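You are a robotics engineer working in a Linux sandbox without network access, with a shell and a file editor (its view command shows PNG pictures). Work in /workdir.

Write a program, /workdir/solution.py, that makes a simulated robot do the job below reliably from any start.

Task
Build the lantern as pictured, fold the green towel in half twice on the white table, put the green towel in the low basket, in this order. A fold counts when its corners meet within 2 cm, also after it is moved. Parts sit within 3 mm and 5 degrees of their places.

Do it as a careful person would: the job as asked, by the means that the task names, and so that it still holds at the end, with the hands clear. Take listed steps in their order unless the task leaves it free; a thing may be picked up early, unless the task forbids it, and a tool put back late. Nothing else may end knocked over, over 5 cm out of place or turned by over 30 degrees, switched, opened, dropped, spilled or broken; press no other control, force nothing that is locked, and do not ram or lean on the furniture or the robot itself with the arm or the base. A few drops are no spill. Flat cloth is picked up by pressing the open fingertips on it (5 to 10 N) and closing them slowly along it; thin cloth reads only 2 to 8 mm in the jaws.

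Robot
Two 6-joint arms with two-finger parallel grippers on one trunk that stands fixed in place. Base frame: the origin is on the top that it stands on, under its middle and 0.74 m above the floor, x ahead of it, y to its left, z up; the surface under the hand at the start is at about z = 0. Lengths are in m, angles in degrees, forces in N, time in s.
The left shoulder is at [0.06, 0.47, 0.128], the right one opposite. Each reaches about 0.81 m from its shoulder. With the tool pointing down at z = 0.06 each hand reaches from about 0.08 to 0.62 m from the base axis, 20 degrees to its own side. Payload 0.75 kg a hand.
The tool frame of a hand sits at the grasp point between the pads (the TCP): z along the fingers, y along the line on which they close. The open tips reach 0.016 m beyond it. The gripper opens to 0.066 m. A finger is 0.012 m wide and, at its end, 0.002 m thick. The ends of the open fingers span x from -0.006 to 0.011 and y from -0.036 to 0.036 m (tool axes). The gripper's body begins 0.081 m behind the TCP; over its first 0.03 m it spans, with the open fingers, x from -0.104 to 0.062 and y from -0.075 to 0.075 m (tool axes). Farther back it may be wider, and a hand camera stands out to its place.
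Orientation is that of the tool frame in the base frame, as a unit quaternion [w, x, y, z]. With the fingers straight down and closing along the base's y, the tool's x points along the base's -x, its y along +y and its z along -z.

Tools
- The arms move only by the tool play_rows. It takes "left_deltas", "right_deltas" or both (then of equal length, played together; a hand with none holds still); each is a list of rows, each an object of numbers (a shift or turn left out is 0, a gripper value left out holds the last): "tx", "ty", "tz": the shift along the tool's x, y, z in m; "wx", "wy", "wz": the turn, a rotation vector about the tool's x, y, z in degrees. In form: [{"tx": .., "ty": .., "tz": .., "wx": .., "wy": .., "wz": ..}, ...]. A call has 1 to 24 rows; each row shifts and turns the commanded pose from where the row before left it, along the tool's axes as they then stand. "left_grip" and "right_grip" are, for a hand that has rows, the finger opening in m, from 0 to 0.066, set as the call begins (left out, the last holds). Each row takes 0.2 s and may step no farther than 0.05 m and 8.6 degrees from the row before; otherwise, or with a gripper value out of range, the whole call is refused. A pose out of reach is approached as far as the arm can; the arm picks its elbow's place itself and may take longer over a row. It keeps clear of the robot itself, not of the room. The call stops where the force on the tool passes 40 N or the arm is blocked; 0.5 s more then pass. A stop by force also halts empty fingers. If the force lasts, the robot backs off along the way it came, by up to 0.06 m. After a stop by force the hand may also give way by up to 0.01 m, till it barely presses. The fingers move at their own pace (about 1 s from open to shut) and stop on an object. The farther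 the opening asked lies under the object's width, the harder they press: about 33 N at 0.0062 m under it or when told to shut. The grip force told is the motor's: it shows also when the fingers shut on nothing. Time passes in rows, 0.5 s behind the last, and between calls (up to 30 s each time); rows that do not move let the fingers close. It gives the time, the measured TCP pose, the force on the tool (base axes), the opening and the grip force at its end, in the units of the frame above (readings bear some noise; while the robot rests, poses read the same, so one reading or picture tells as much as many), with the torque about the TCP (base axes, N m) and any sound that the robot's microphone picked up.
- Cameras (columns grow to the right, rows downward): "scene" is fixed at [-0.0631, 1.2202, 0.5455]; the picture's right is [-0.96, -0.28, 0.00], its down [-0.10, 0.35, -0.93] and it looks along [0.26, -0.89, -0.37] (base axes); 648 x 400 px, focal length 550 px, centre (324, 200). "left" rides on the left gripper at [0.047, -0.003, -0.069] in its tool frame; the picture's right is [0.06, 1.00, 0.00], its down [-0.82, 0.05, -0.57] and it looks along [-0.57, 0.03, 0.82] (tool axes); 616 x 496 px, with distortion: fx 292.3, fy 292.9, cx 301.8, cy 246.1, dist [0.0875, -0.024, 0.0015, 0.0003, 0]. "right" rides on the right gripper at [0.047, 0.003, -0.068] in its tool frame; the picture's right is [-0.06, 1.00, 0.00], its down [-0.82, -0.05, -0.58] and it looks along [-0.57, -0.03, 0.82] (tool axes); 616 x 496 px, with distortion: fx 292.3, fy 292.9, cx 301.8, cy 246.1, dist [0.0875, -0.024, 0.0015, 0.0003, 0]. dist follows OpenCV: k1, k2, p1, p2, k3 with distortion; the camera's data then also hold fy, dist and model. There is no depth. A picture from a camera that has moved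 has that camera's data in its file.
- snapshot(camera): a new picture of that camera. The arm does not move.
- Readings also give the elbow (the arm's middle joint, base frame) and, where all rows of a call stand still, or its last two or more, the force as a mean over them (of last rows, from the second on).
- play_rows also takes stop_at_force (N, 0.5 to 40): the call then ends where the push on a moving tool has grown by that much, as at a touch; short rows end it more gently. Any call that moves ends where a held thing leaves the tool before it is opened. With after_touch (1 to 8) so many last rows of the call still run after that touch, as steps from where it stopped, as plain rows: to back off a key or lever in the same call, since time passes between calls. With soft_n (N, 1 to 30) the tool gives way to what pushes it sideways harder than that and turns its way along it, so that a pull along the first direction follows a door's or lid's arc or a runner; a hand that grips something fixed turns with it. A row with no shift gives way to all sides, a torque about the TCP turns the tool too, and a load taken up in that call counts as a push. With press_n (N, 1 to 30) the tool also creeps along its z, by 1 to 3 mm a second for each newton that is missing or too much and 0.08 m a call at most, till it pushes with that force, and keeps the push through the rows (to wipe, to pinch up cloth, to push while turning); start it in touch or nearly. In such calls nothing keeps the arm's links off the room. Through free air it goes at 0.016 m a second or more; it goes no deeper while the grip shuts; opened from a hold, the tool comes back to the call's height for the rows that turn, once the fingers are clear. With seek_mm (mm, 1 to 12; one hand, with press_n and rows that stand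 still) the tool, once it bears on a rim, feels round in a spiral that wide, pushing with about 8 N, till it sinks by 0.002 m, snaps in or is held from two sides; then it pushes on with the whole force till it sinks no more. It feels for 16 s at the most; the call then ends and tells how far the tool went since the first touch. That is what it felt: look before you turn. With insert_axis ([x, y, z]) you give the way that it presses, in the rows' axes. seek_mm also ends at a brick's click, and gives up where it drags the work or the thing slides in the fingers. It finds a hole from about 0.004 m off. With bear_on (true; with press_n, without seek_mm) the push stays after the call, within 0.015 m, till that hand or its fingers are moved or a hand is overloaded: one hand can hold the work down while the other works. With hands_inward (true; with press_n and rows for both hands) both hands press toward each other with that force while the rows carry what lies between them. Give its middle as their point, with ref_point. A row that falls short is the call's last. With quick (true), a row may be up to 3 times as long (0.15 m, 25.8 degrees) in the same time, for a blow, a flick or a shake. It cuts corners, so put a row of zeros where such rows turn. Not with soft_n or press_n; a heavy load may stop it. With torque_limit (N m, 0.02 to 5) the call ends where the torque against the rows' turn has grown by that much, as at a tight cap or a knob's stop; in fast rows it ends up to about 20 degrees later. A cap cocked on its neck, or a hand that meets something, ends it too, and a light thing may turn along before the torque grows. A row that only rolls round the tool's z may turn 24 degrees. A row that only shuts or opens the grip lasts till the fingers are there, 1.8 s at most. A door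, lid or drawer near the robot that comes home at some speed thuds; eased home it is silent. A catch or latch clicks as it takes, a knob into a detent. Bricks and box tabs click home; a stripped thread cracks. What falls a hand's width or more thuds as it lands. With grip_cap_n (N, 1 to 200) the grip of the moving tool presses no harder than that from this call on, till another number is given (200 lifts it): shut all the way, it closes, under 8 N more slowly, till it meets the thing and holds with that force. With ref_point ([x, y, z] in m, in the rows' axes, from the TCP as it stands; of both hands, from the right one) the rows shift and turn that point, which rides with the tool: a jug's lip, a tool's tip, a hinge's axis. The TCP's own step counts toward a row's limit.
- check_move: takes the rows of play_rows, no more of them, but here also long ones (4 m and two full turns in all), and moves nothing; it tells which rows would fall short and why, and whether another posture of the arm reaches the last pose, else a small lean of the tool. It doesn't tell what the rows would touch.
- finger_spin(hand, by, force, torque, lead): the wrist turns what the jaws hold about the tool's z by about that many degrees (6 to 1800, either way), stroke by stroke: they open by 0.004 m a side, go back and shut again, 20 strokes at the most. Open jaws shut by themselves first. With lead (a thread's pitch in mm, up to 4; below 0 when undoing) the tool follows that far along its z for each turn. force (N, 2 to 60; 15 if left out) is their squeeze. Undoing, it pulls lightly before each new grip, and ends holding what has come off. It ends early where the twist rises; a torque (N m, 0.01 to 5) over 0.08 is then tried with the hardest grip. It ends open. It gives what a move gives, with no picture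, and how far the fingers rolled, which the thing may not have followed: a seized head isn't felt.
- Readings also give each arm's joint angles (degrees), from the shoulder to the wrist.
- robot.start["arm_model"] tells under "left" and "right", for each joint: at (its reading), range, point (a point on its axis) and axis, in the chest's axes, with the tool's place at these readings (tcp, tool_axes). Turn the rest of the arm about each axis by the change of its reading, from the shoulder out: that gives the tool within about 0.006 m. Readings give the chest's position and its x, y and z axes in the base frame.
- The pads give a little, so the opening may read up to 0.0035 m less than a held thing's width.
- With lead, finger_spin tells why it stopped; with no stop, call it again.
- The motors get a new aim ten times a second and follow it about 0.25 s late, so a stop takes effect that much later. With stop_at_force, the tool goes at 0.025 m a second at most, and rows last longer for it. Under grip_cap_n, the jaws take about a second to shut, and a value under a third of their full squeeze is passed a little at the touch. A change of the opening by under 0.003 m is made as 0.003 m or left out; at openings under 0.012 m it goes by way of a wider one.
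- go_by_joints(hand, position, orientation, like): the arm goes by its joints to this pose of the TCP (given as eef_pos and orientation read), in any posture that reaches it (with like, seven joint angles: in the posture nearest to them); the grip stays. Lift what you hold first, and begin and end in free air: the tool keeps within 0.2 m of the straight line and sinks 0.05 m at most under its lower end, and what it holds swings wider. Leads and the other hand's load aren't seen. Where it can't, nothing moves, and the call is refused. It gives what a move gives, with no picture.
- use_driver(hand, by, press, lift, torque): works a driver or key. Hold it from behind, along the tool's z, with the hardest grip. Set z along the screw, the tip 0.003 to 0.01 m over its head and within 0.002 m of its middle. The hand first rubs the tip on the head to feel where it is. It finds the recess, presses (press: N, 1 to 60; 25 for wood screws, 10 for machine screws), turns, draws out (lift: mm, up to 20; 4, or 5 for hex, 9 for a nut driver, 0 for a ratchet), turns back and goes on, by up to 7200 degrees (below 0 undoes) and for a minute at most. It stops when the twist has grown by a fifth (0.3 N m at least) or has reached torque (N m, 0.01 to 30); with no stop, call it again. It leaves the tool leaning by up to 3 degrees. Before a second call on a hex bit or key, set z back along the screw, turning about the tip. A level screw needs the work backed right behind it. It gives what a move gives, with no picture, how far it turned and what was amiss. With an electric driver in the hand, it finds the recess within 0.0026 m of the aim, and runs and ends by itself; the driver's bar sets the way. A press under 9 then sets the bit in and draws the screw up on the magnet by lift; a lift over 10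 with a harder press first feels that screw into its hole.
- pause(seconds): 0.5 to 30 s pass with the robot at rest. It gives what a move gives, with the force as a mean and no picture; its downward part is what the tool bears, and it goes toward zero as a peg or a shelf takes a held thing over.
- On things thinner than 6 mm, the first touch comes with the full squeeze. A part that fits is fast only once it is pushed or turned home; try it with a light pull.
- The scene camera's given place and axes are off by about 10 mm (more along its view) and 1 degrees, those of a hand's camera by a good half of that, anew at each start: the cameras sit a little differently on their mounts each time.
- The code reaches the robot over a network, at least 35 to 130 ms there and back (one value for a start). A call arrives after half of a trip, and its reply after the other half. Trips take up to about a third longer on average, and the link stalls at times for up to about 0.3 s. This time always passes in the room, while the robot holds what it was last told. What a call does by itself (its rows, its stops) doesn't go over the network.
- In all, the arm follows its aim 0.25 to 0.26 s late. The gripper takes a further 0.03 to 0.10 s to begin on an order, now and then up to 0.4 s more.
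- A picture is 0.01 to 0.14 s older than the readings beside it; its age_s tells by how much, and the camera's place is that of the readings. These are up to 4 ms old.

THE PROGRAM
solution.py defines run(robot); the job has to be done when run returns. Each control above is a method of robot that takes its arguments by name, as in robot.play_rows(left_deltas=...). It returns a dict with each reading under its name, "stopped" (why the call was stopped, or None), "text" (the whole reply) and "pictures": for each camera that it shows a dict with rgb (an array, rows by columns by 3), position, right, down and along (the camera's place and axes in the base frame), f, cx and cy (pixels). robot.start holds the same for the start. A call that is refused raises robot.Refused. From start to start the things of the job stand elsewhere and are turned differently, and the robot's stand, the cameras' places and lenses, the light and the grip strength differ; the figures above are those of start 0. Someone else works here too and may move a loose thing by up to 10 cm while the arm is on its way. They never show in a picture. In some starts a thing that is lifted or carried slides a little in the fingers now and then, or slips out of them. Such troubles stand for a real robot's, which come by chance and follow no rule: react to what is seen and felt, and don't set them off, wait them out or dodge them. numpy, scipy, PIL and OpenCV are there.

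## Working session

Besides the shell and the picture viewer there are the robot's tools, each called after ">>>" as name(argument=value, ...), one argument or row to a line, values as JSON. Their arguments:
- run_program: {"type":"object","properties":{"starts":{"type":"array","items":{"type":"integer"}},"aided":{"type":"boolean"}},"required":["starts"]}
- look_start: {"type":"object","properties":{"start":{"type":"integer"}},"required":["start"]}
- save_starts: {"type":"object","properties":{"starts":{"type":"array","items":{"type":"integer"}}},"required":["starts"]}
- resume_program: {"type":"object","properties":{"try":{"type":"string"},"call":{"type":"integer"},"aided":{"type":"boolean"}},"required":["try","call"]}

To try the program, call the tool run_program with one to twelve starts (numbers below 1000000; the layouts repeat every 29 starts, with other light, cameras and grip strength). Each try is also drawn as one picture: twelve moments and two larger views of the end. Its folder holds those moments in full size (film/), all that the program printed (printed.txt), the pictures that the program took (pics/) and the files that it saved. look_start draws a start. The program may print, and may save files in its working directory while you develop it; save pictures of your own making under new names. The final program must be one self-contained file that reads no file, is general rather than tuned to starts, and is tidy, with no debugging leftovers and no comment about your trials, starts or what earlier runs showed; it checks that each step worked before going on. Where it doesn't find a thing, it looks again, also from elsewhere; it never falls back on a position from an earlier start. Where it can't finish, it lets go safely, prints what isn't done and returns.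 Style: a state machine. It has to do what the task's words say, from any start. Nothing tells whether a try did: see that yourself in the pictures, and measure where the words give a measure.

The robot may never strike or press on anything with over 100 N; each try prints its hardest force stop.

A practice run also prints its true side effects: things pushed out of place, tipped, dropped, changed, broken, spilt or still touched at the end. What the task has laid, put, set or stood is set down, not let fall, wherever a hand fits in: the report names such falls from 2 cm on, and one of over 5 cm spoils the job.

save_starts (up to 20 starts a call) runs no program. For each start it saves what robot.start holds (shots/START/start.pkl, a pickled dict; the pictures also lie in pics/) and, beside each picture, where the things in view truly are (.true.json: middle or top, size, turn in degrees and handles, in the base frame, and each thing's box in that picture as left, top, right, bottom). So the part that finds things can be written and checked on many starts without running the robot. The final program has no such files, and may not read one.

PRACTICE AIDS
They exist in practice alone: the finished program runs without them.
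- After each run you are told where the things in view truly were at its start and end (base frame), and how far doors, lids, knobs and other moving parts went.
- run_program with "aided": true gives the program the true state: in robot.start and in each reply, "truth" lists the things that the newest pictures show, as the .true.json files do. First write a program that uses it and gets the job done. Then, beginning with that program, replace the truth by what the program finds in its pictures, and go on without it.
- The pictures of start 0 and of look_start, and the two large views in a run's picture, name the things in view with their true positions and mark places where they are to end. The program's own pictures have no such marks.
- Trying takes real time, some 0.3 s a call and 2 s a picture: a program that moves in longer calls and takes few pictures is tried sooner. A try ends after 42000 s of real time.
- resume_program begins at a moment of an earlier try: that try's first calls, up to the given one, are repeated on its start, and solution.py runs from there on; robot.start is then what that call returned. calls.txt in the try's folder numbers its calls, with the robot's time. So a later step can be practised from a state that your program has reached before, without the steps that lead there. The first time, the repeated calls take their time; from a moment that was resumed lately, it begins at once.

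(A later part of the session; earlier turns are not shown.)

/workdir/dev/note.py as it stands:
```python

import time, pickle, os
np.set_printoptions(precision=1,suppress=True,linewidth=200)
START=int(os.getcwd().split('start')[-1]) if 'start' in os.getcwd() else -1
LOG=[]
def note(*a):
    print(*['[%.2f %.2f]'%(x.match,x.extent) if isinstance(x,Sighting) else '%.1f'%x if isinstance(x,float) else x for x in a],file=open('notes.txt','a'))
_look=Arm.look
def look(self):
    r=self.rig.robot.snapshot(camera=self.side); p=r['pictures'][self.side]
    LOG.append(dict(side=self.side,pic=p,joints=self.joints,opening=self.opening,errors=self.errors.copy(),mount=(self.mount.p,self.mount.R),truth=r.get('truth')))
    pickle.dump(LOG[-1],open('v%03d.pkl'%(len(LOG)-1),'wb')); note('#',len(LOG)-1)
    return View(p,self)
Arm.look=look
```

View /workdir/out/m.png

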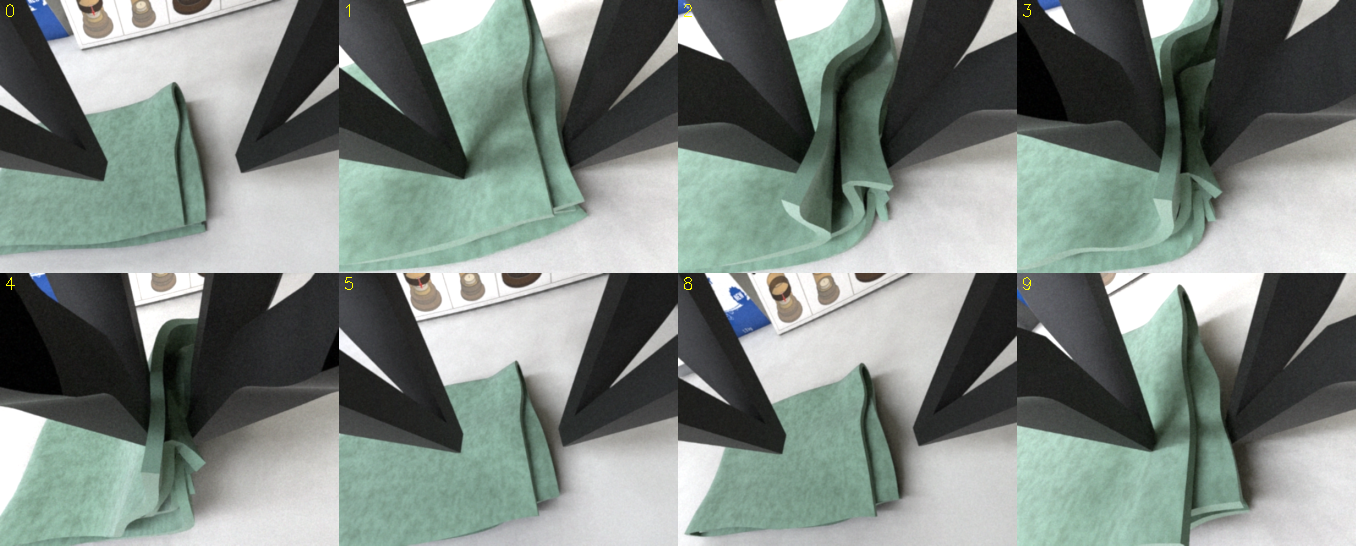

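```bash
cd /workdir && ls && wc -l src/* dev/xb.py && cat mk.sh && cat src/10_geometry.py src/30_arm.py
```

```text
dev
mk.sh
out
pics
runs
shots
solution.py
src
start0
   101 src/10_geometry.py
   159 src/20_camera.py
   246 src/30_arm.py
   278 src/40_parts.py
   429 src/50_lantern.py
   182 src/60_cloth.py
   416 src/70_towel.py
   151 src/90_job.py
    85 dev/xb.py
  2047 total
#!/bin/bash
# usage: mk.sh [python lines]  builds the practice solution.py from src/*, the practice hooks and the given lines
cd /workdir; (cat src/*.py dev/note.py dev/hooks.py; for x in "$@"; do if [ -f "$x" ]; then cat "$x"; else echo "$x"; fi; done) > solution.py; python3 -c "import ast;ast.parse(open('/workdir/solution.py').read())" && wc -l solution.py
"""Builds the candle lantern, folds the green towel twice and lays it in the low basket.

Both arms read their own place a few degrees wrong, so each one first calibrates itself
from what its hand camera sees. A state machine (class Job) then does the steps in order
and checks each of them by eye or by touch before it goes on.
"""
import cv2
import numpy as np
from scipy.optimize import least_squares
from scipy.spatial.transform import Rotation

MM = 0.001
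UP = np.array([0.0, 0.0, 1.0])


class Trouble(Exception):
    """A step has not worked; the state machine decides what follows."""


# ---------------------------------------------------------------- geometry

def unit(v):
    return v / np.maximum(np.linalg.norm(v, axis=-1, keepdims=True), 1e-12)


def length(v):
    return float(np.linalg.norm(v))


def at_height(xy, z):
    return np.array([xy[0], xy[1], z])


def heading(v):
    return float(np.degrees(np.arctan2(v[1], v[0])))


def direction(degrees):
    return np.array([np.cos(np.radians(degrees)), np.sin(np.radians(degrees)), 0.0])


def wrapped(degrees):
    return (degrees + 180) % 360 - 180


def about_y(degrees):
    c, s = np.cos(np.radians(degrees)), np.sin(np.radians(degrees))
    return np.array([[c, 0, s], [0, 1, 0], [-s, 0, c]])


def about_z(degrees):
    c, s = np.cos(np.radians(degrees)), np.sin(np.radians(degrees))
    return np.array([[c, -s, 0], [s, c, 0], [0, 0, 1]])


def turned(vector):
    """Rotation matrix of a rotation vector in degrees."""
    return cv2.Rodrigues(np.radians(np.asarray(vector, float)))[0]


def turn_of(R):
    """Rotation vector in degrees of a rotation matrix."""
    return np.degrees(Rotation.from_matrix(R).as_rotvec())


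def hand_axes(yaw, lean=0.0):
    """Fingers down, the camera looking toward `yaw`, the tips leaning that way by `lean`."""
    return about_z(yaw) @ about_y(180 - lean)


class Pose:
    def __init__(self, p=(0, 0, 0), R=None):
        self.p = np.array(p, float)
        self.R = np.eye(3) if R is None else R

    @staticmethod
    def of(vector):
        """From a shift in mm and a rotation vector in degrees."""
        return Pose(np.asarray(vector[:3]) * MM, turned(vector[3:]))

    def __mul__(self, other):
        return Pose(self.p + self.R @ other.p, self.R @ other.R)

    def inverse(self):
        return Pose(-self.p @ self.R, self.R.T)

    def outward(self, points):
        return points @ self.R.T + self.p

    def inward(self, points):
        return (points - self.p) @ self.R

    def shifted(self, shift):
        return Pose(self.p + shift, self.R)

    def toward(self, other, share):
        return Pose(self.p + (other.p - self.p) * share, self.R @ turned(turn_of(self.R.T @ other.R) * share))

    def tilt(self):
        return float(np.degrees(np.arccos(np.clip(self.R[2, 2], -1, 1))))


# ---------------------------------------------------------------- arms

UPPER_ARM, FOREARM, HAND = np.array([0.05955, 0.0, 0.3]), 0.3, 0.1998
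JOINT_LIMITS = np.array([[-172, -100, 22, -100, 12, -170], [172, 67, 174, 100, 122, 170]])
FRICTION = np.array([0.17, 0.17, 0.4, 0.2, 0.22, 0.15])    # how far each joint trails its command, degrees
SHOULDER_FRICTION, SHOULDER_SAG = 1.1, 2.45                # more of it, and sag, for each metre of reach
STILL = dict.fromkeys(("tx", "ty", "tz", "wx", "wy", "wz"), 0.0)
OPEN = 0.066
TIPS = np.array([0.0025, 0.0, 0.016])                      # between the fingertips, tool frame


def tips_at(point, R):
    return Pose(point - R @ TIPS, R)


class Arm:
    """One arm: its kinematics, its calibration and its moves. Poses are true poses unless named otherwise."""

    def __init__(self, rig, side):
        self.rig, self.side = rig, side
        start = rig.robot.start
        self.shoulder = np.add(start["arm_model"][side]["point"][1], start["chest position"])
        self.errors = np.zeros(12)         # joint offsets; shift and turn of the hand on the wrist (mm, degrees)
        self.tint = np.ones(3)             # the white table as this hand's camera shows it
        self.read(start)
        picture = start["pictures"][side]
        axes = Rotation.from_matrix(np.c_[picture["right"], picture["down"], picture["along"]]).as_matrix()
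        self.mount = self.read_pose.inverse() * Pose(picture["position"], axes)
        self.restart()

    def read(self, reply):
        w, x, y, z = reply[self.side + "_orientation"]
        self.read_pose = Pose(reply[self.side + "_eef_pos"], Rotation.from_quat([x, y, z, w]).as_matrix())
        self.joints = self.solve(self.read_pose, stretch=True)
        self.opening = reply[self.side + "_gripper_width"]
        self.force = np.array(reply[self.side + "_ft_force"])

    def chain(self, joints):
        upper = about_z(joints[0]) @ about_y(joints[1])
        fore = upper @ about_y(joints[2])
        R = fore @ about_z(joints[3]) @ about_y(joints[4]) @ about_z(joints[5])
        return Pose(self.shoulder + upper @ UPPER_ARM + fore[:, 2] * FOREARM + R[:, 2] * HAND, R)

    def solve(self, pose, stretch=False):
        """Joint angles, elbow up, for a pose as the arm reads it; None beyond its reach."""
        wrist = pose.p - pose.R[:, 2] * HAND - self.shoulder
        upper, skew = length(UPPER_ARM), np.arctan2(UPPER_ARM[0], UPPER_ARM[2])
        cosine = (wrist @ wrist - upper ** 2 - FOREARM ** 2) / (2 * upper * FOREARM)
        if abs(cosine) > 1 and not stretch:
            return None
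        bend = np.arccos(np.clip(cosine, -1, 1))
        lift = (np.arctan2(length(wrist[:2]), wrist[2]) - skew
                - np.arctan2(FOREARM * np.sin(bend), upper + FOREARM * np.cos(bend)))
        waist, lift, elbow = heading(wrist), np.degrees(lift), np.degrees(bend + skew)
        M = (about_z(waist) @ about_y(lift + elbow)).T @ pose.R
        return np.array([waist, lift, elbow, heading(M[:, 2]), np.degrees(np.arccos(np.clip(M[2, 2], -1, 1))),
                         heading([-M[2, 0], M[2, 1]])])

    def true_pose(self, joints, errors=None):
        errors = self.errors if errors is None else errors
        return self.chain(joints + errors[:6]) * Pose.of(errors[6:])

    def joints_for(self, pose, margin=0.0):
        """The readings at which the hand truly has this pose; None where it cannot."""
        joints = self.solve(pose * Pose.of(self.errors[6:]).inverse())
        if joints is None:
            return None
        joints = joints - self.errors[:6]
        return joints if (JOINT_LIMITS[0] + margin < joints).all() and (joints < JOINT_LIMITS[1] - margin).all() else None

    def reaches(self, *poses):
        return all(self.joints_for(pose) is not None for pose in poses)

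    @property
    def pose(self):
        return self.true_pose(self.joints)

    @property
    def tips(self):
        return self.pose.outward(TIPS)

    @property
    def target(self):
        return self.true_pose(self.aim)

    def bearing(self, point):
        return heading(np.asarray(point)[:2] - self.shoulder[:2])

    def needs(self, pose):
        joints = self.joints_for(pose)
        if joints is None:
            raise Trouble(f"the {self.side} hand cannot reach {pose.p.round(3)}")
        return joints

    def swing(self, pose, pace=1.0, start=None):
        """Joint angles, row by row, of an arc about the shoulder to this pose."""
        start, goal = self.aim if start is None else start, self.needs(pose)
        first, last = (self.chain(np.r_[0, q[1:]]).p - self.shoulder for q in (start, goal))
        travel = length(last - first) + np.radians(abs(goal[0] - start[0])) * max(first[0], last[0])
        turn = np.abs(goal - start)
        spin = abs(goal[0] - start[0] - goal[5] + start[5]) + turn[3] + abs((goal - start)[[1, 2, 4]].sum())
        count = int(max(travel / 0.04, spin / 7.5, turn.max() / 12) / pace) + 1
        path = []
        for share in np.linspace(0, 1, count + 1)[1:-1]:
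            joints = start + (goal - start) * share
            place = self.shoulder + about_z(joints[0]) @ (first + (last - first) * share)
            path.append(self.solve(Pose(place, self.chain(joints).R), stretch=True))
        return path + [goal]

    def line(self, *poses, step=0.02, start=None):
        """Joint angles, row by row, of straight lines through these poses."""
        start, path = start or self.target, []
        for pose in poses:
            count = int(max(length(pose.p - start.p) / step, length(turn_of(start.R.T @ pose.R)) / 7.5)) + 1
            path += [self.needs(start.toward(pose, (i + 1) / count)) for i in range(count)]
            start = pose
        return path

    def rows_to(self, joints):
        """Rows to these joint angles; the command leads each joint by its friction."""
        reach = length((self.chain(joints).p - self.shoulder)[:2])
        friction = FRICTION + np.eye(6)[1] * SHOULDER_FRICTION * reach
        self.lead = np.clip(self.lead + 8 * (joints - self.aim), -friction, friction)
        self.aim = joints
        start, goal = self.command, self.chain(joints + self.lead - np.eye(6)[1] * SHOULDER_SAG * (reach - 0.24))
        whole = start.inverse() * goal
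        count = int(max(length(whole.p) / 0.049, length(turn_of(whole.R)) / 8.5)) + 1
        rows = []
        for i in range(count):
            pose = start.toward(goal, (i + 1) / count)
            step = self.command.inverse() * pose
            shift, turn = step.p.round(4), turn_of(step.R).round(2)       # as finely as the robot takes them
            rows.append(dict(zip(STILL, map(float, np.r_[shift, turn]))))
            self.command = self.command * Pose(shift, turned(turn))
        return rows

    def restart(self):
        """After a stop the robot's command starts afresh from where the hand is."""
        self.command, self.aim, self.lead, self.trust = self.read_pose, self.joints, np.zeros(6), 1.0

    def follow_press(self):
        """A call with a set push moves the command along the fingers, to somewhat beyond the touch."""
        along = self.read_pose.R[:, 2]
        self.command = self.command.shifted(along * ((self.read_pose.p - self.chain(self.aim).p) @ along + 0.01))
        self.aim, self.trust = self.joints, 1.0

    def learn(self):
        """A hand that has come to rest off its aim in free air tells where the command really is."""
        aim = self.chain(self.aim)
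        self.command = aim.toward(self.read_pose, self.trust) * aim.inverse() * self.command
        self.trust = max(0.5, self.trust * 0.7)

    def play(self, path, grip=None, **options):
        return self.rig.play({self: path}, {self: grip}, **options)

    def go(self, pose, grip=None, pace=1.0):
        return self.play(self.swing(pose, pace), grip)

    def move(self, *poses, step=0.02, **options):
        return self.play(self.line(*poses, step=step), **options)

    def hold_still(self, rows, grip=None, **options):
        return self.play([None] * rows, grip, free=False, **options)

    def above(self, pose, height):
        """The pose with the fingertips raised to this height, drawn in where the reach ends."""
        lifted = pose.shifted(UP * max(0.0, height - pose.outward(TIPS)[2]))
        for inward in np.arange(0, 0.2, 0.01) if lifted.p[2] > pose.p[2] else []:
            drawn_in = lifted.shifted(-direction(self.bearing(pose.p)) * inward)
            if self.reaches(drawn_in) and self.needs(drawn_in)[2] > 32:
                return drawn_in
        return pose

    def rise(self, height):
        """Rows that bring the fingertips up to this height."""
        start = self.target
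        top = self.above(start, height)
        return self.line(top, step=0.03) if top.p[2] > start.p[2] + 0.005 else []

    def travel(self, pose, height, grip=None):
        """Goes to a pose with the fingertips at least this high on the way."""
        above = self.above(pose, height)
        path = self.rise(height)
        path += self.swing(above, start=path[-1] if path else None)
        if above.p[2] > pose.p[2]:
            path += self.line(pose, step=0.025, start=above)
        return self.play(path, grip)

    def ease_down(self, pose, drop):
        """Rows that come straight down onto a pose; each joint ends from the same side every time."""
        top, start = pose.shifted(UP * drop), self.target
        path = self.line(start.shifted(UP * max(0.0, top.p[2] - start.p[2])), top, step=0.008)
        side = np.where(self.needs(pose) - path[-1] < -0.02, -1, 1)
        return path + [path[-1] - side * [0.3, 0, 0, 0.5, 0, 0], path[-1], path[-1]] + self.line(pose, step=0.002, start=top)

    def look(self):
        return View(self.rig.robot.snapshot(camera=self.side)["pictures"][self.side], self)

    def get_to_know_camera(self, views):
        self.mount = find_mount(views, self.mount)
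        self.tint = np.median([view.white / view.white[1] for view in views], axis=0)

    def viewpoint(self, place, spot, twist=0.0):
        """The hand at `place` with `spot` in the part of the picture that the fingers leave free."""
        sight = spot - place - UP * 0.06
        lean = np.degrees(np.arctan2(length(sight[:2]) + 0.04, -sight[2])) - 24
        return Pose(place, turned(unit(sight) * twist) @ hand_axes(heading(sight), lean))


class Rig:
    """Both arms and the calls that move them."""

    def __init__(self, robot):
        self.robot = robot
        self.left, self.right = Arm(self, "left"), Arm(self, "right")

    def play(self, paths, grips, free=True, **options):
        """Plays paths of joint angles together; None is a row that stands still."""
        todo = {arm: list(path) for arm, path in paths.items()}
        while any(todo.values()):
            rows = {arm: [] for arm in todo}
            while any(todo.values()) and max(map(len, rows.values())) < 21:
                for arm, path in todo.items():
                    joints = path.pop(0) if path else None
                    rows[arm] += [STILL] if joints is None else arm.rows_to(joints)
                for some in rows.values():
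                    some += [STILL] * (max(map(len, rows.values())) - len(some))
            call = {arm.side + "_deltas": some for arm, some in rows.items()}
            call.update({arm.side + "_grip": float(np.clip(grip, 0, OPEN)) for arm, grip in grips.items() if grip is not None})
            reply = self.robot.play_rows(**call, **options)
            self.left.read(reply)
            self.right.read(reply)
            cut_short = reply["stopped"] or any("out of reach" in key for key in reply)
            for arm in todo:
                if cut_short:
                    arm.restart()
                elif "press_n" in options:
                    arm.follow_press()
                elif free and not any(todo.values()):
                    arm.learn()
            if reply["stopped"] and "stop_at_force" not in options:
                raise Trouble(reply["stopped"].split(";")[0])
            if cut_short:
                break
        return reply
```

```bash
cd /workdir && cat src/70_towel.py
```

```text
# ---------------------------------------------------------------- handling the towel

LOOKOUTS = [(0.35, 0.1, 0.0), (0.35, -0.2, 0.0), (0.35, -0.45, 0.0), (0.35, 0.35, 0.0)]
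INSET = 0.018                              # how far from its tip the fingers take a corner
EMPTY = 0.001                              # fingers that shut farther than this hold no cloth


def within_reach(arm, tips, R):
    """The hand with its fingertips at a point, leaning away from the shoulder as far as that takes."""
    for lean in range(0, 61):
        pose = tips_at(tips, turned(direction(arm.bearing(tips) - 90) * lean) @ R)
        joints = arm.joints_for(pose)
        if joints is not None and joints[2] > 36:
            return pose
    raise Trouble(f"the {arm.side} hand cannot reach {tips.round(3)}")


def at_ease(arm, *poses):
    """Whether the arm reaches these poses with some way left in every joint."""
    joints = [arm.joints_for(pose, margin=4) for pose in poses]
    return all(q is not None and q[2] > 36 for q in joints)


def track(arm, stops):
    """Rows that take the fingertips through these (point, axes, number of rows)."""
    last, path = Pose(arm.target.outward(TIPS), arm.target.R), []
    for point, R, count in stops:
        goal = Pose(point, within_reach(arm, point, R).R)
        between = [last.toward(goal, (i + 1) / count) for i in range(count)]
        path += [arm.needs(within_reach(arm, pose.p, pose.R)) for pose in between]
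        last = goal
    return path


def edge_axes(inward, lean):
    """The fingers closing across an edge, the outer one lower than the inner."""
    return hand_axes(inward, lean) @ about_z(-90)


class Hands:
    """What the two hands can do with cloth: look at it, slide it, take it, carry it and let it go."""

    def __init__(self, rig, lantern):
        self.rig, self.left, self.right = rig, rig.left, rig.right
        self.lantern, self.basket = lantern, None
        self.paths, self.summit = {}, 0    # the carry under way, and the row from which it goes on rather than back

    def other(self, arm):
        return self.right if arm is self.left else self.left

    def nearer_arm(self, point):
        return self.left if point[1] > 0 else self.right

    def room(self, arm, pose, opening=OPEN):
        """How far the hand in this pose stays from the other hand, the lantern, the trunk, the basket and the table's back."""
        points, others = pose.outward(hand_hull(opening)), self.other(arm).target.outward(hand_hull(0.0))
        posts = np.array([(*self.lantern[:2], FOOT.radius, SEAT[CROWN] + CROWN.height), (0, 0, 0.05, 0.5)])
        return min(np.linalg.norm(points[:, None] - others, axis=2).min() - 0.025, clearance(points, posts),
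                   self.basket.clearance(points) - 0.004, (0.545 + 0.3 * points[:, 2] - points[:, 0]).min())

    def reach(self, arm, pose, opening=OPEN):
        """Goes to a pose over the lantern and the basket, or just over the towel if it is near."""
        arm.travel(pose, 0.07 if length((arm.target.p - pose.p)[:2]) < 0.08 else 0.15, opening)

    def park(self, arm):
        bearing = -35 if arm is self.left else 35
        pose = Pose(at_height(arm.shoulder + direction(bearing) * 0.2, 0.22), hand_axes(bearing))
        if length(arm.target.p - pose.p) > 0.02:
            arm.travel(pose, 0.15, OPEN)

    def camera_over(self, arm, spot, yaw, height, lean=0):
        """The hand with its camera at this height and the spot in the part of the picture that the fingers leave free."""
        for lean in range(lean, 50, 2):
            R = hand_axes(yaw, lean)
            eye = at_height(spot, height) - direction(yaw) * height * np.tan(np.radians(lean + 14))
            pose = Pose(eye - R @ arm.mount.p, R)
            if arm.reaches(pose) and arm.needs(pose)[2] > 34:
                return pose
        raise Trouble(f"the {arm.side} hand cannot look at {spot.round(3)}")

    def look_at(self, spot):
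        arm = self.nearer_arm(spot)
        self.park(self.other(arm))
        arm.travel(self.camera_over(arm, spot, arm.bearing(spot), 0.32), 0.15, OPEN)
        return arm.look()

    def inspect(self, arm, corner, slack=0.035):
        """Looks closely at a corner of the towel; gives that of the uppermost layer and that of the outline."""
        ways = []
        for aside in (0, -20, 20, -40, 40, -60, 60):
            for lean in (14, 6):
                try:
                    pose = self.camera_over(arm, corner.tip, corner.inward + aside, 0.165, lean)
                except Trouble:
                    continue
                ways += [pose] if self.room(arm, pose) > 0.015 else []
        self.reach(arm, ways[0] if ways else self.camera_over(arm, corner.tip, arm.bearing(corner.tip), 0.2))
        view = arm.look()
        lowest = Corner(at_height(corner.tip, level(1)), corner.inward)
        return find_corner(view, corner, slack), find_corner(view, lowest, slack, uppermost=False)

    def settle(self, arm, point, R, opening=None):
        """Brings the fingertips to rest at a point in free air, from above."""
        for attempt in range(5):
            arm.play(arm.ease_down(tips_at(point, R), 0.005), opening)
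            if length(arm.tips - point) < 0.0012:
                break

    def touch(self, arm, point, R, opening=None):
        """Lowers the fingertips till they bear on something near this point; gives their height."""
        self.settle(arm, point + UP * 0.013, R, opening)
        for height in point[2] + np.arange(0.003, -0.016, -0.0015):
            arm.move(tips_at(at_height(point, height), R), step=0.003, free=False)
            if arm.tips[2] > height + 0.002:
                return arm.tips[2]
        raise Trouble("the fingers find nothing to rest on")

    def slide(self, grip, goal, turn, layers):
        """Slides and turns the towel by pressing the open fingertips on it."""
        def poses(yaw, lean, z):
            return [tips_at(at_height(grip + (goal - grip) * share, z), hand_axes(yaw + turn * share, lean)) for share in np.linspace(0, 1, 7)]

        ways = [(lean + abs(wrapped(yaw + turn / 2 - arm.bearing(grip))) / 10, arm, yaw, lean)
                for arm in (self.left, self.right) for yaw in heading(goal - grip) + np.array([0, 180]) for lean in range(0, 46, 3)
                if at_ease(arm, *poses(yaw, lean, 0.0), *poses(yaw, lean, 0.06))]
        if not ways:
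            raise Trouble("the towel is out of reach")
        _, arm, yaw, lean = min(ways, key=lambda way: way[0])
        self.park(self.other(arm))
        self.reach(arm, poses(yaw, lean, 0.06)[0])
        height = self.touch(arm, at_height(grip, layers * LAYER), hand_axes(yaw, lean)) - 0.0035
        arm.move(*poses(yaw, lean, height), step=0.008, free=False)
        note("slid", arm.side, lean, grip / MM, (goal - grip) / MM, turn, (arm.tips - goal) / MM, arm.force)
        arm.move(arm.target.shifted(UP * 0.05), step=0.01)

    def way_to(self, arm, corner, opening):
        """The hand's axes for a corner: the fingers close across it, and lean only along it."""
        ways = []
        for half_turn in (0, 180):
            for skew in range(-15, 16, 5):
                for lean in range(-21, 46, 3):
                    poses = [tips_at(corner.inset(INSET) + UP * z, hand_axes(corner.inward + half_turn + skew, lean)) for z in (0, 0.05)]
                    if at_ease(arm, *poses):
                        room = min(self.room(arm, poses[0], opening), self.room(arm, poses[1], opening), 0.02)
                        awkward = abs(lean) * (2 if lean < 0 else 1) + 1.5 * abs(skew) + half_turn / 10 + abs(arm.needs(poses[0])[5]) / 10
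                        ways += [(awkward - 2 * room / MM, poses[0].R, room, half_turn, skew, lean)] if room > 0 else []
        if not ways:
            raise Trouble("a corner of the towel is out of reach")
        note("way", arm.side, *min(ways, key=lambda way: way[0])[2:])
        return min(ways, key=lambda way: way[0])[1]

    def take(self, arm, corner, layers=1, inset=INSET, opening=0.058, uppermost=True, way=None, offset=0.0):
        """Takes the uppermost layers of a corner between the fingers; gives the corner as it lay."""
        for attempt in range(2):
            R = (way or self.way_to)(arm, corner, opening)
            self.reach(arm, tips_at(corner.inset(inset) + UP * 0.05, R))
            guess, corner = corner, find_corner(arm.look(), corner, 0.04, uppermost)
            if corner is None:
                raise Trouble("a corner of the towel is not where it was")
            if length(corner.tip - guess.tip) < 0.025 and abs(wrapped(corner.inward - guess.inward)) < 15:
                break
        place, under = corner.inset(inset) + offset, corner.tip[2] + 0.002 - layers * LAYER
        touch, heights = self.touch(arm, at_height(place, under), R, opening), (-0.002, -0.004)
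        if under > 0.002:                  # cloth lies below: the fingers shut just clear of it
            self.settle(arm, at_height(place, touch + 0.012), R)
            heights = (0.0045, 0.0032, 0.002)
        for height in touch + np.array(heights):
            arm.play([None] * 3 * (arm.opening < 0.02) + arm.line(tips_at(at_height(place, height + 0.0005), R), step=0.002), opening, free=False)
            if under > 0.002 and arm.tips[2] > height + 0.0005:
                arm.move(arm.target.shifted(UP * (height - arm.tips[2])), step=0.0015, free=False)
            at = arm.tips - at_height(place, touch)
            arm.hold_still(5, grip=0)
            note("take", arm.side, "touch", touch / MM, "shut", at / MM, "lean", 180 - Pose(R=R).tilt(), "w", arm.opening / MM)
            if arm.opening > EMPTY:
                return corner
        raise Trouble("the fingers have missed the towel")

    def carry(self, stops, summit, free=False):
        """Moves the hands together through their stops; after so many of these there is no way back."""
        self.paths = {arm: [arm.aim] + track(arm, stops[arm]) for arm in stops}
        self.summit = sum(stop[2] for stop in next(iter(stops.values()))[:summit])
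        note("room", *[min(self.room(a, a.true_pose(q), 0.005) for q in p[len(p) // 2:]) / MM for a, p in self.paths.items()])
        self.rig.play({arm: path[1:] for arm, path in self.paths.items()}, {}, free=free)
        note("carried", *[(arm.tips - stops[arm][-1][0]) / MM for arm in stops], *[arm.opening / MM for arm in stops])
        self.paths = {}

    def release(self, *arms, away=None):
        self.rig.play({arm: [None] * 4 for arm in arms}, {arm: 0.04 for arm in arms}, free=False)
        self.rig.play({arm: track(arm, [(arm.target.outward(TIPS) + UP * 0.05 + (away or {}).get(arm, 0), arm.target.R, 4)])
                       for arm in arms}, {})

    def let_go(self):
        """Ends a carry that was cut short, at its nearer end, and opens the hands there."""
        paths, self.paths = self.paths, {}
        if any(EMPTY < arm.opening < 0.03 for arm in paths):
            row = int(np.mean([np.abs(np.array(path) - arm.joints).sum(1).argmin() for arm, path in paths.items()]))
            self.rig.play({arm: path[row:] if row > self.summit else path[row:0:-1] for arm, path in paths.items()}, {}, free=False)
        shut = [arm for arm in (self.left, self.right) if arm.opening < 0.03]
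        if shut:
            self.release(*shut)


class Towel:
    """The towel's part of the job. The first fold goes from right to left, the second from near to far."""

    def __init__(self, rig, lantern):
        self.hands, self.left, self.right = Hands(rig, lantern), rig.left, rig.right
        self.spread = None                 # the towel as last seen
        self.size = None                   # of the open towel
        self.folds = 0
        self.goals = {}                    # the corners on which each hand lays its own
        self.misfits = {}                  # how far these lie from their goals after the first fold
        self.open_end = 90.0               # where the short open side of the twice folded towel faces

    def find_basket(self):
        hands = self.hands
        for spot in ([hands.basket.middle] if hands.basket else []) + sorted(np.array(LOOKOUTS), key=lambda spot: spot[1]):
            views = [hands.look_at(spot)]
            basket = find_basket(views, spot, 3)
            if basket:
                views += [hands.look_at(basket.middle + direction(basket.turn) * end) for end in (-0.12, 0.06)]
                basket = find_basket(views, basket.middle, 4, basket.turn + np.arange(-9, 9.1, 1))
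            if basket:
                hands.basket = basket
                return
        raise Trouble("the basket is not in sight")

    def look_over(self):
        """Looks till the towel's whole outline has been seen, and tells from its size how often it is folded."""
        views, spots = [], ([self.spread.middle] if self.spread else []) + list(np.array(LOOKOUTS))
        while spots and len(views) < 10:
            views.append(self.hands.look_at(spots.pop(0)))
            spread = Spread(views, level(2 ** self.folds) if self.folds < 2 else level(2))
            if spread.area > 0.01 and len(spread.unseen) < 8:
                self.spread = spread.measure()
                self.size = self.size or spread.depth * spread.width
                self.folds = int(np.clip(round(np.log2(self.size / (spread.depth * spread.width))), 0, 2))
                if self.folds == 2:
                    lengthwise = spread.turn + (0 if spread.depth > spread.width else 90)
                    self.open_end += (lengthwise - self.open_end + 90) % 180 - 90
                note("spread", self.folds, spread.area * 1e4, spread.middle[:2] / MM, spread.turn, *[c.tip[:2] / MM for c in spread.corners])
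                return spread
            if spread.area > 0.01:
                crowd = (np.linalg.norm(spread.unseen[:, None] - spread.unseen, axis=2) < 0.1).sum(1)
                spots.insert(0, at_height(spread.unseen[crowd.argmax()], 0))
        raise Trouble("the towel is not wholly in sight")

    def wrong_corner(self):
        """A corner to be turned over, with its hand and its goal: the far right one has to lie as a flap, the others flat."""
        for i, corner in enumerate(self.spread.corners):
            flap, arm = self.spread.flap(corner), self.right if i < 2 else self.left
            if i == 1 and flap is None:
                return arm, corner, corner.inset(0.17)
            if i != 1 and flap is not None:
                return arm, flap, corner.tip
        return None

    def turn_corner(self):
        hands, (arm, corner, goal) = self.hands, self.wrong_corner()
        hands.park(hands.other(arm))
        start = hands.take(arm, corner).tip
        way, half, R = unit(at_height(goal - start, 0)), length(goal - start) / 2, arm.target.R
        hands.carry({arm: [(at_height(start + way * (half - 0.015), max(half - 0.025, 0.035)), R, 6),
                           (at_height(goal - way * min(0.065, 0.8 * half), 0.035), turned(direction(heading(way) + 90) * 15) @ R, 7)]}, 1)
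        hands.release(arm)

    def place(self):
        """Where the towel's middle should lie for the next step, and by how much the towel should be turned."""
        spread, basket = self.spread, self.hands.basket
        rim = basket.frame.outward(np.array([[-1, 1, 0], [1, 1, 0]]) * [basket.LENGTH / 2, basket.WIDTH / 2, 0])[:, 1].max()
        if self.folds == 0:
            return np.array([0.335, max(-0.015, spread.middle[1] + rim + 0.055 - spread.corners[0].tip[1]), 0.0]), 0.0
        if self.folds == 1:
            return np.array([0.34, min(max(0.09, rim + 0.275), self.hands.lantern[1] - 0.353), 0.0]), 3 - spread.turn
        return np.array([0.33, max(-0.01, rim + 0.15), 0.0]), 180 - self.open_end

    def out_of_place(self):
        place, turn = self.place()
        return length(place - self.spread.middle) > (0.015, 0.02, 0.04)[self.folds] or abs(turn) > (6, 6, 35)[self.folds]

    def slide(self):
        (place, turn), middle = self.place(), self.spread.middle
        grip = middle if self.folds == 2 or length(place - middle) < 0.02 and self.folds else self.spread.leading_spot(place - middle, 0.038)
        self.hands.slide(grip, place + about_z(turn) @ (grip - middle), turn, 2 ** self.folds)
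        self.spread.middle = place
        self.open_end += turn / 2 if self.folds == 2 else 0

    def sight(self, arm, corner):
        outline = self.hands.inspect(arm, corner)[1]
        if outline is None:
            raise Trouble("a corner of the towel is not where it was")
        return outline

    def fold_frame(self):
        """Across the fold from the right hand's goal to the left hand's, and the way in which the fold goes."""
        across = unit(at_height(self.goals[self.left].tip - self.goals[self.right].tip, 0))
        return across, np.cross(UP, across) * (1 if self.folds == 0 or across[0] > across[1] else -1)

    def fold_once(self):
        """The left hand lays the flap on the far left corner; the right hand's corner rolls over onto the near left one."""
        hands, left, right = self.hands, self.left, self.right
        near_right, far_right, far_left, near_left = self.spread.corners
        hands.park(right)
        self.goals = {right: self.sight(left, near_left), left: self.sight(left, far_left)}
        hands.take(left, self.spread.flap(far_right))
        held = hands.take(right, near_right, inset=0.014, opening=0.05)
        across, way = self.fold_frame()
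        stops = {}
        for arm, R, aside, short, end in ((left, hand_axes(heading(-way - across)), -0.008, 0.017, (0.028, 0.028)),
                                          (right, about_z(wrapped(heading(way + across) - held.inward)) @ right.target.R, 0.022, 0.040, (0.082, 0.045))):
            goal = at_height(self.goals[arm].tip, 0) + across * aside
            stops[arm] = [(goal - way * behind + UP * z, R, rows)
                          for behind, z, rows in ((0.215 + short, 0.215, 14), (0.06 + short, 0.06, 10), (*end, 4))]
        hands.carry(stops, 1)
        hands.release(left, right)

    def misfit(self, arm, goal, layers):
        """How far the uppermost corner lies from the lowest, which is taken to lie where it lay if it doesn't show."""
        top, outline = self.hands.inspect(arm, Corner(at_height(goal.tip, level(layers)), goal.inward))
        if top is None or outline is None:
            raise Trouble("a corner of the fold is not to be seen")
        note("misfit", arm.side, (top.tip - outline.tip)[:2] / MM, (top.tip - goal.tip)[:2] / MM)
        return at_height(top.tip - goal.tip, 0)

    def check_half(self):
        self.hands.park(self.right)
        self.misfits = {arm: self.misfit(self.left, goal, 2) for arm, goal in self.goals.items()}

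    def rolled(self, arm, start, share):
        """The hand's axes in the second fold: it leans well over and rolls half round, and so turns its corner over."""
        side, (yaw, lean) = 1 if arm is self.left else -1, start
        return hand_axes(yaw + wrapped(self.spread.turn - side * 90 - yaw) * share, lean + (52 - lean) * share) @ about_z(-side * 180 * share)

    def fold_twice(self):
        hands, left, right = self.hands, self.left, self.right
        near_right, far_right, far_left, near_left = self.spread.corners
        starts = {}

        def way(arm, corner, opening):
            for lean in range(42, 0, -2):
                starts[arm] = corner.inward, lean
                if at_ease(arm, *(tips_at(corner.inset(INSET) + [x, 0, z], self.rolled(arm, starts[arm], share))
                                  for x, z, share in ((0, 0, 0), (0, 0.05, 0), (0.03, 0.035, 0.12), (0.06, 0.075, 0.25), (0.09, 0.1, 0.37)))):
                    return hand_axes(*starts[arm])
            raise Trouble("a corner of the towel is out of reach")

        hands.park(right)
        self.goals = {left: self.sight(left, far_left)}
        hands.park(left)
        self.goals[right] = self.sight(right, far_right)
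        hands.park(right)
        under, inward = -self.misfits[right], direction(near_left.inward)
        offset = under / 2 + inward * abs(under @ inward) / 2
        hands.take(left, Corner(at_height(near_left.tip, level(2)), near_left.inward), 2, 0.019, OPEN, way=way, offset=offset)
        hands.take(right, Corner(at_height(near_right.tip, level(2)), near_right.inward), 2, 0.019, OPEN, uppermost=False, way=way)
        across, forward = self.fold_frame()
        stops, away = {}, {left: across * 0.03, right: -across * 0.03}
        held = inward * 0.019 + offset - under / 2
        note("held", held / MM, under / MM)
        for arm, aside, behind in ((left, held @ across - 0.017, held @ forward - 0.004), (right, 0.026, 0.007)):
            goal = at_height(self.goals[arm].tip, 0) + across * aside - forward * behind
            top = goal - forward * 0.130 + UP * 0.125
            stops[arm] = [(point, self.rolled(arm, starts[arm], share), rows) for point, share, rows in (
                (at_height((arm.tips + top) / 2, 0.075), 0.25, 7), (top, 0.5, 7), (top + forward * 0.02, 0.6, 3),
                (goal - forward * 0.04 + UP * 0.055, 0.9, 8), (goal + UP * 0.038, 1.0, 4))]
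        hands.carry(stops, 2)
        hands.release(left, right, away=away)

    def stack(self):
        """The corner of the twice folded towel in which its four corners meet."""
        return max(self.spread.corners, key=lambda corner: corner.tip @ direction(self.open_end - 45))

    def pick_up(self):
        """Takes all four layers by their open edge, beside the corners: one finger on the table, one pinning them."""
        hands, arm, corner = self.hands, self.right, self.stack()
        hands.park(self.left)
        inward = self.open_end - 180
        R, along = edge_axes(inward, 12), direction(inward)
        edge = at_height(corner.tip, 0) + direction(inward - 90) * 0.036
        hands.reach(arm, tips_at(edge + along * 0.01 + UP * 0.08, R))
        view = arm.look()
        corner = find_corner(view, Corner(at_height(corner.tip, level(2)), corner.inward), 0.035, uppermost=False)
        if corner is None:
            raise Trouble("the towel is not where it was")
        edge = at_height(corner.tip, 0) + direction(inward - 90) * 0.038
        rim = Pose(edge, about_z(inward)).inward(np.pad(Spread([view], level(2)).rim, ((0, 0), (0, 1))))
        outermost = rim[(np.abs(rim[:, 1]) < 0.012) & (np.abs(rim[:, 0]) < 0.02), 0].min(initial=0.0)
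        grip = edge + along * (outermost - 0.006 + OPEN / 2) + UP * 0.007
        arm.move(tips_at(grip + UP * 0.035, R), tips_at(grip + UP * 0.02, R), step=0.012)
        arm.move(tips_at(grip - UP * 0.002, R), step=0.004, free=False)
        arm.hold_still(5, press_n=8)
        note("pressed", outermost / MM, (arm.tips - grip) / MM, arm.force)
        arm.hold_still(9, grip=0, press_n=8)
        note("shut", (arm.tips - grip) / MM, arm.force, arm.opening / MM)
        hands.carry({arm: [(grip + along * 0.025 + UP * 0.06, R, 5)]}, 1, free=True)
        arm.look()

    def lay_in(self):
        hands, arm = self.hands, self.right
        R, along, start = arm.target.R, -direction(self.open_end), at_height(arm.tips, 0)

        def over_basket(x, y, z, rows):
            return hands.basket.frame.outward(np.array([x, y, z])), edge_axes(hands.basket.turn, 12), rows

        hands.carry({arm: [(start + along * 0.09 + UP * 0.22, R, 8), (start + along * 0.09 + UP * 0.33, R, 4), over_basket(0.04, 0.008, 0.33, 16)]}, 0, free=True)
        eye = self.left.shoulder + unit(hands.basket.middle - self.left.shoulder) * 0.42
        self.left.travel(self.left.viewpoint(at_height(eye, 0.26), hands.basket.middle), 0.15, OPEN)
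        seen = find_basket([self.left.look()], hands.basket.middle, 3, hands.basket.turn + np.arange(-30, 31, 1.5))
        if seen and length(seen.middle - hands.basket.middle) > 0.03:
            hands.basket = seen
        hands.carry({arm: [over_basket(*stop) for stop in ((0.13, 0.008, 0.235, 7), (0.09, 0.010, 0.195, 4), (0.01, 0.018, 0.115, 6),
                                                           (-0.08, 0.026, 0.04, 6), (-0.095, 0.026, 0.024, 3))]}, 0)
        arm.hold_still(4, grip=0.05)
        arm.move(arm.target.shifted(UP * 0.1), step=0.012)
```

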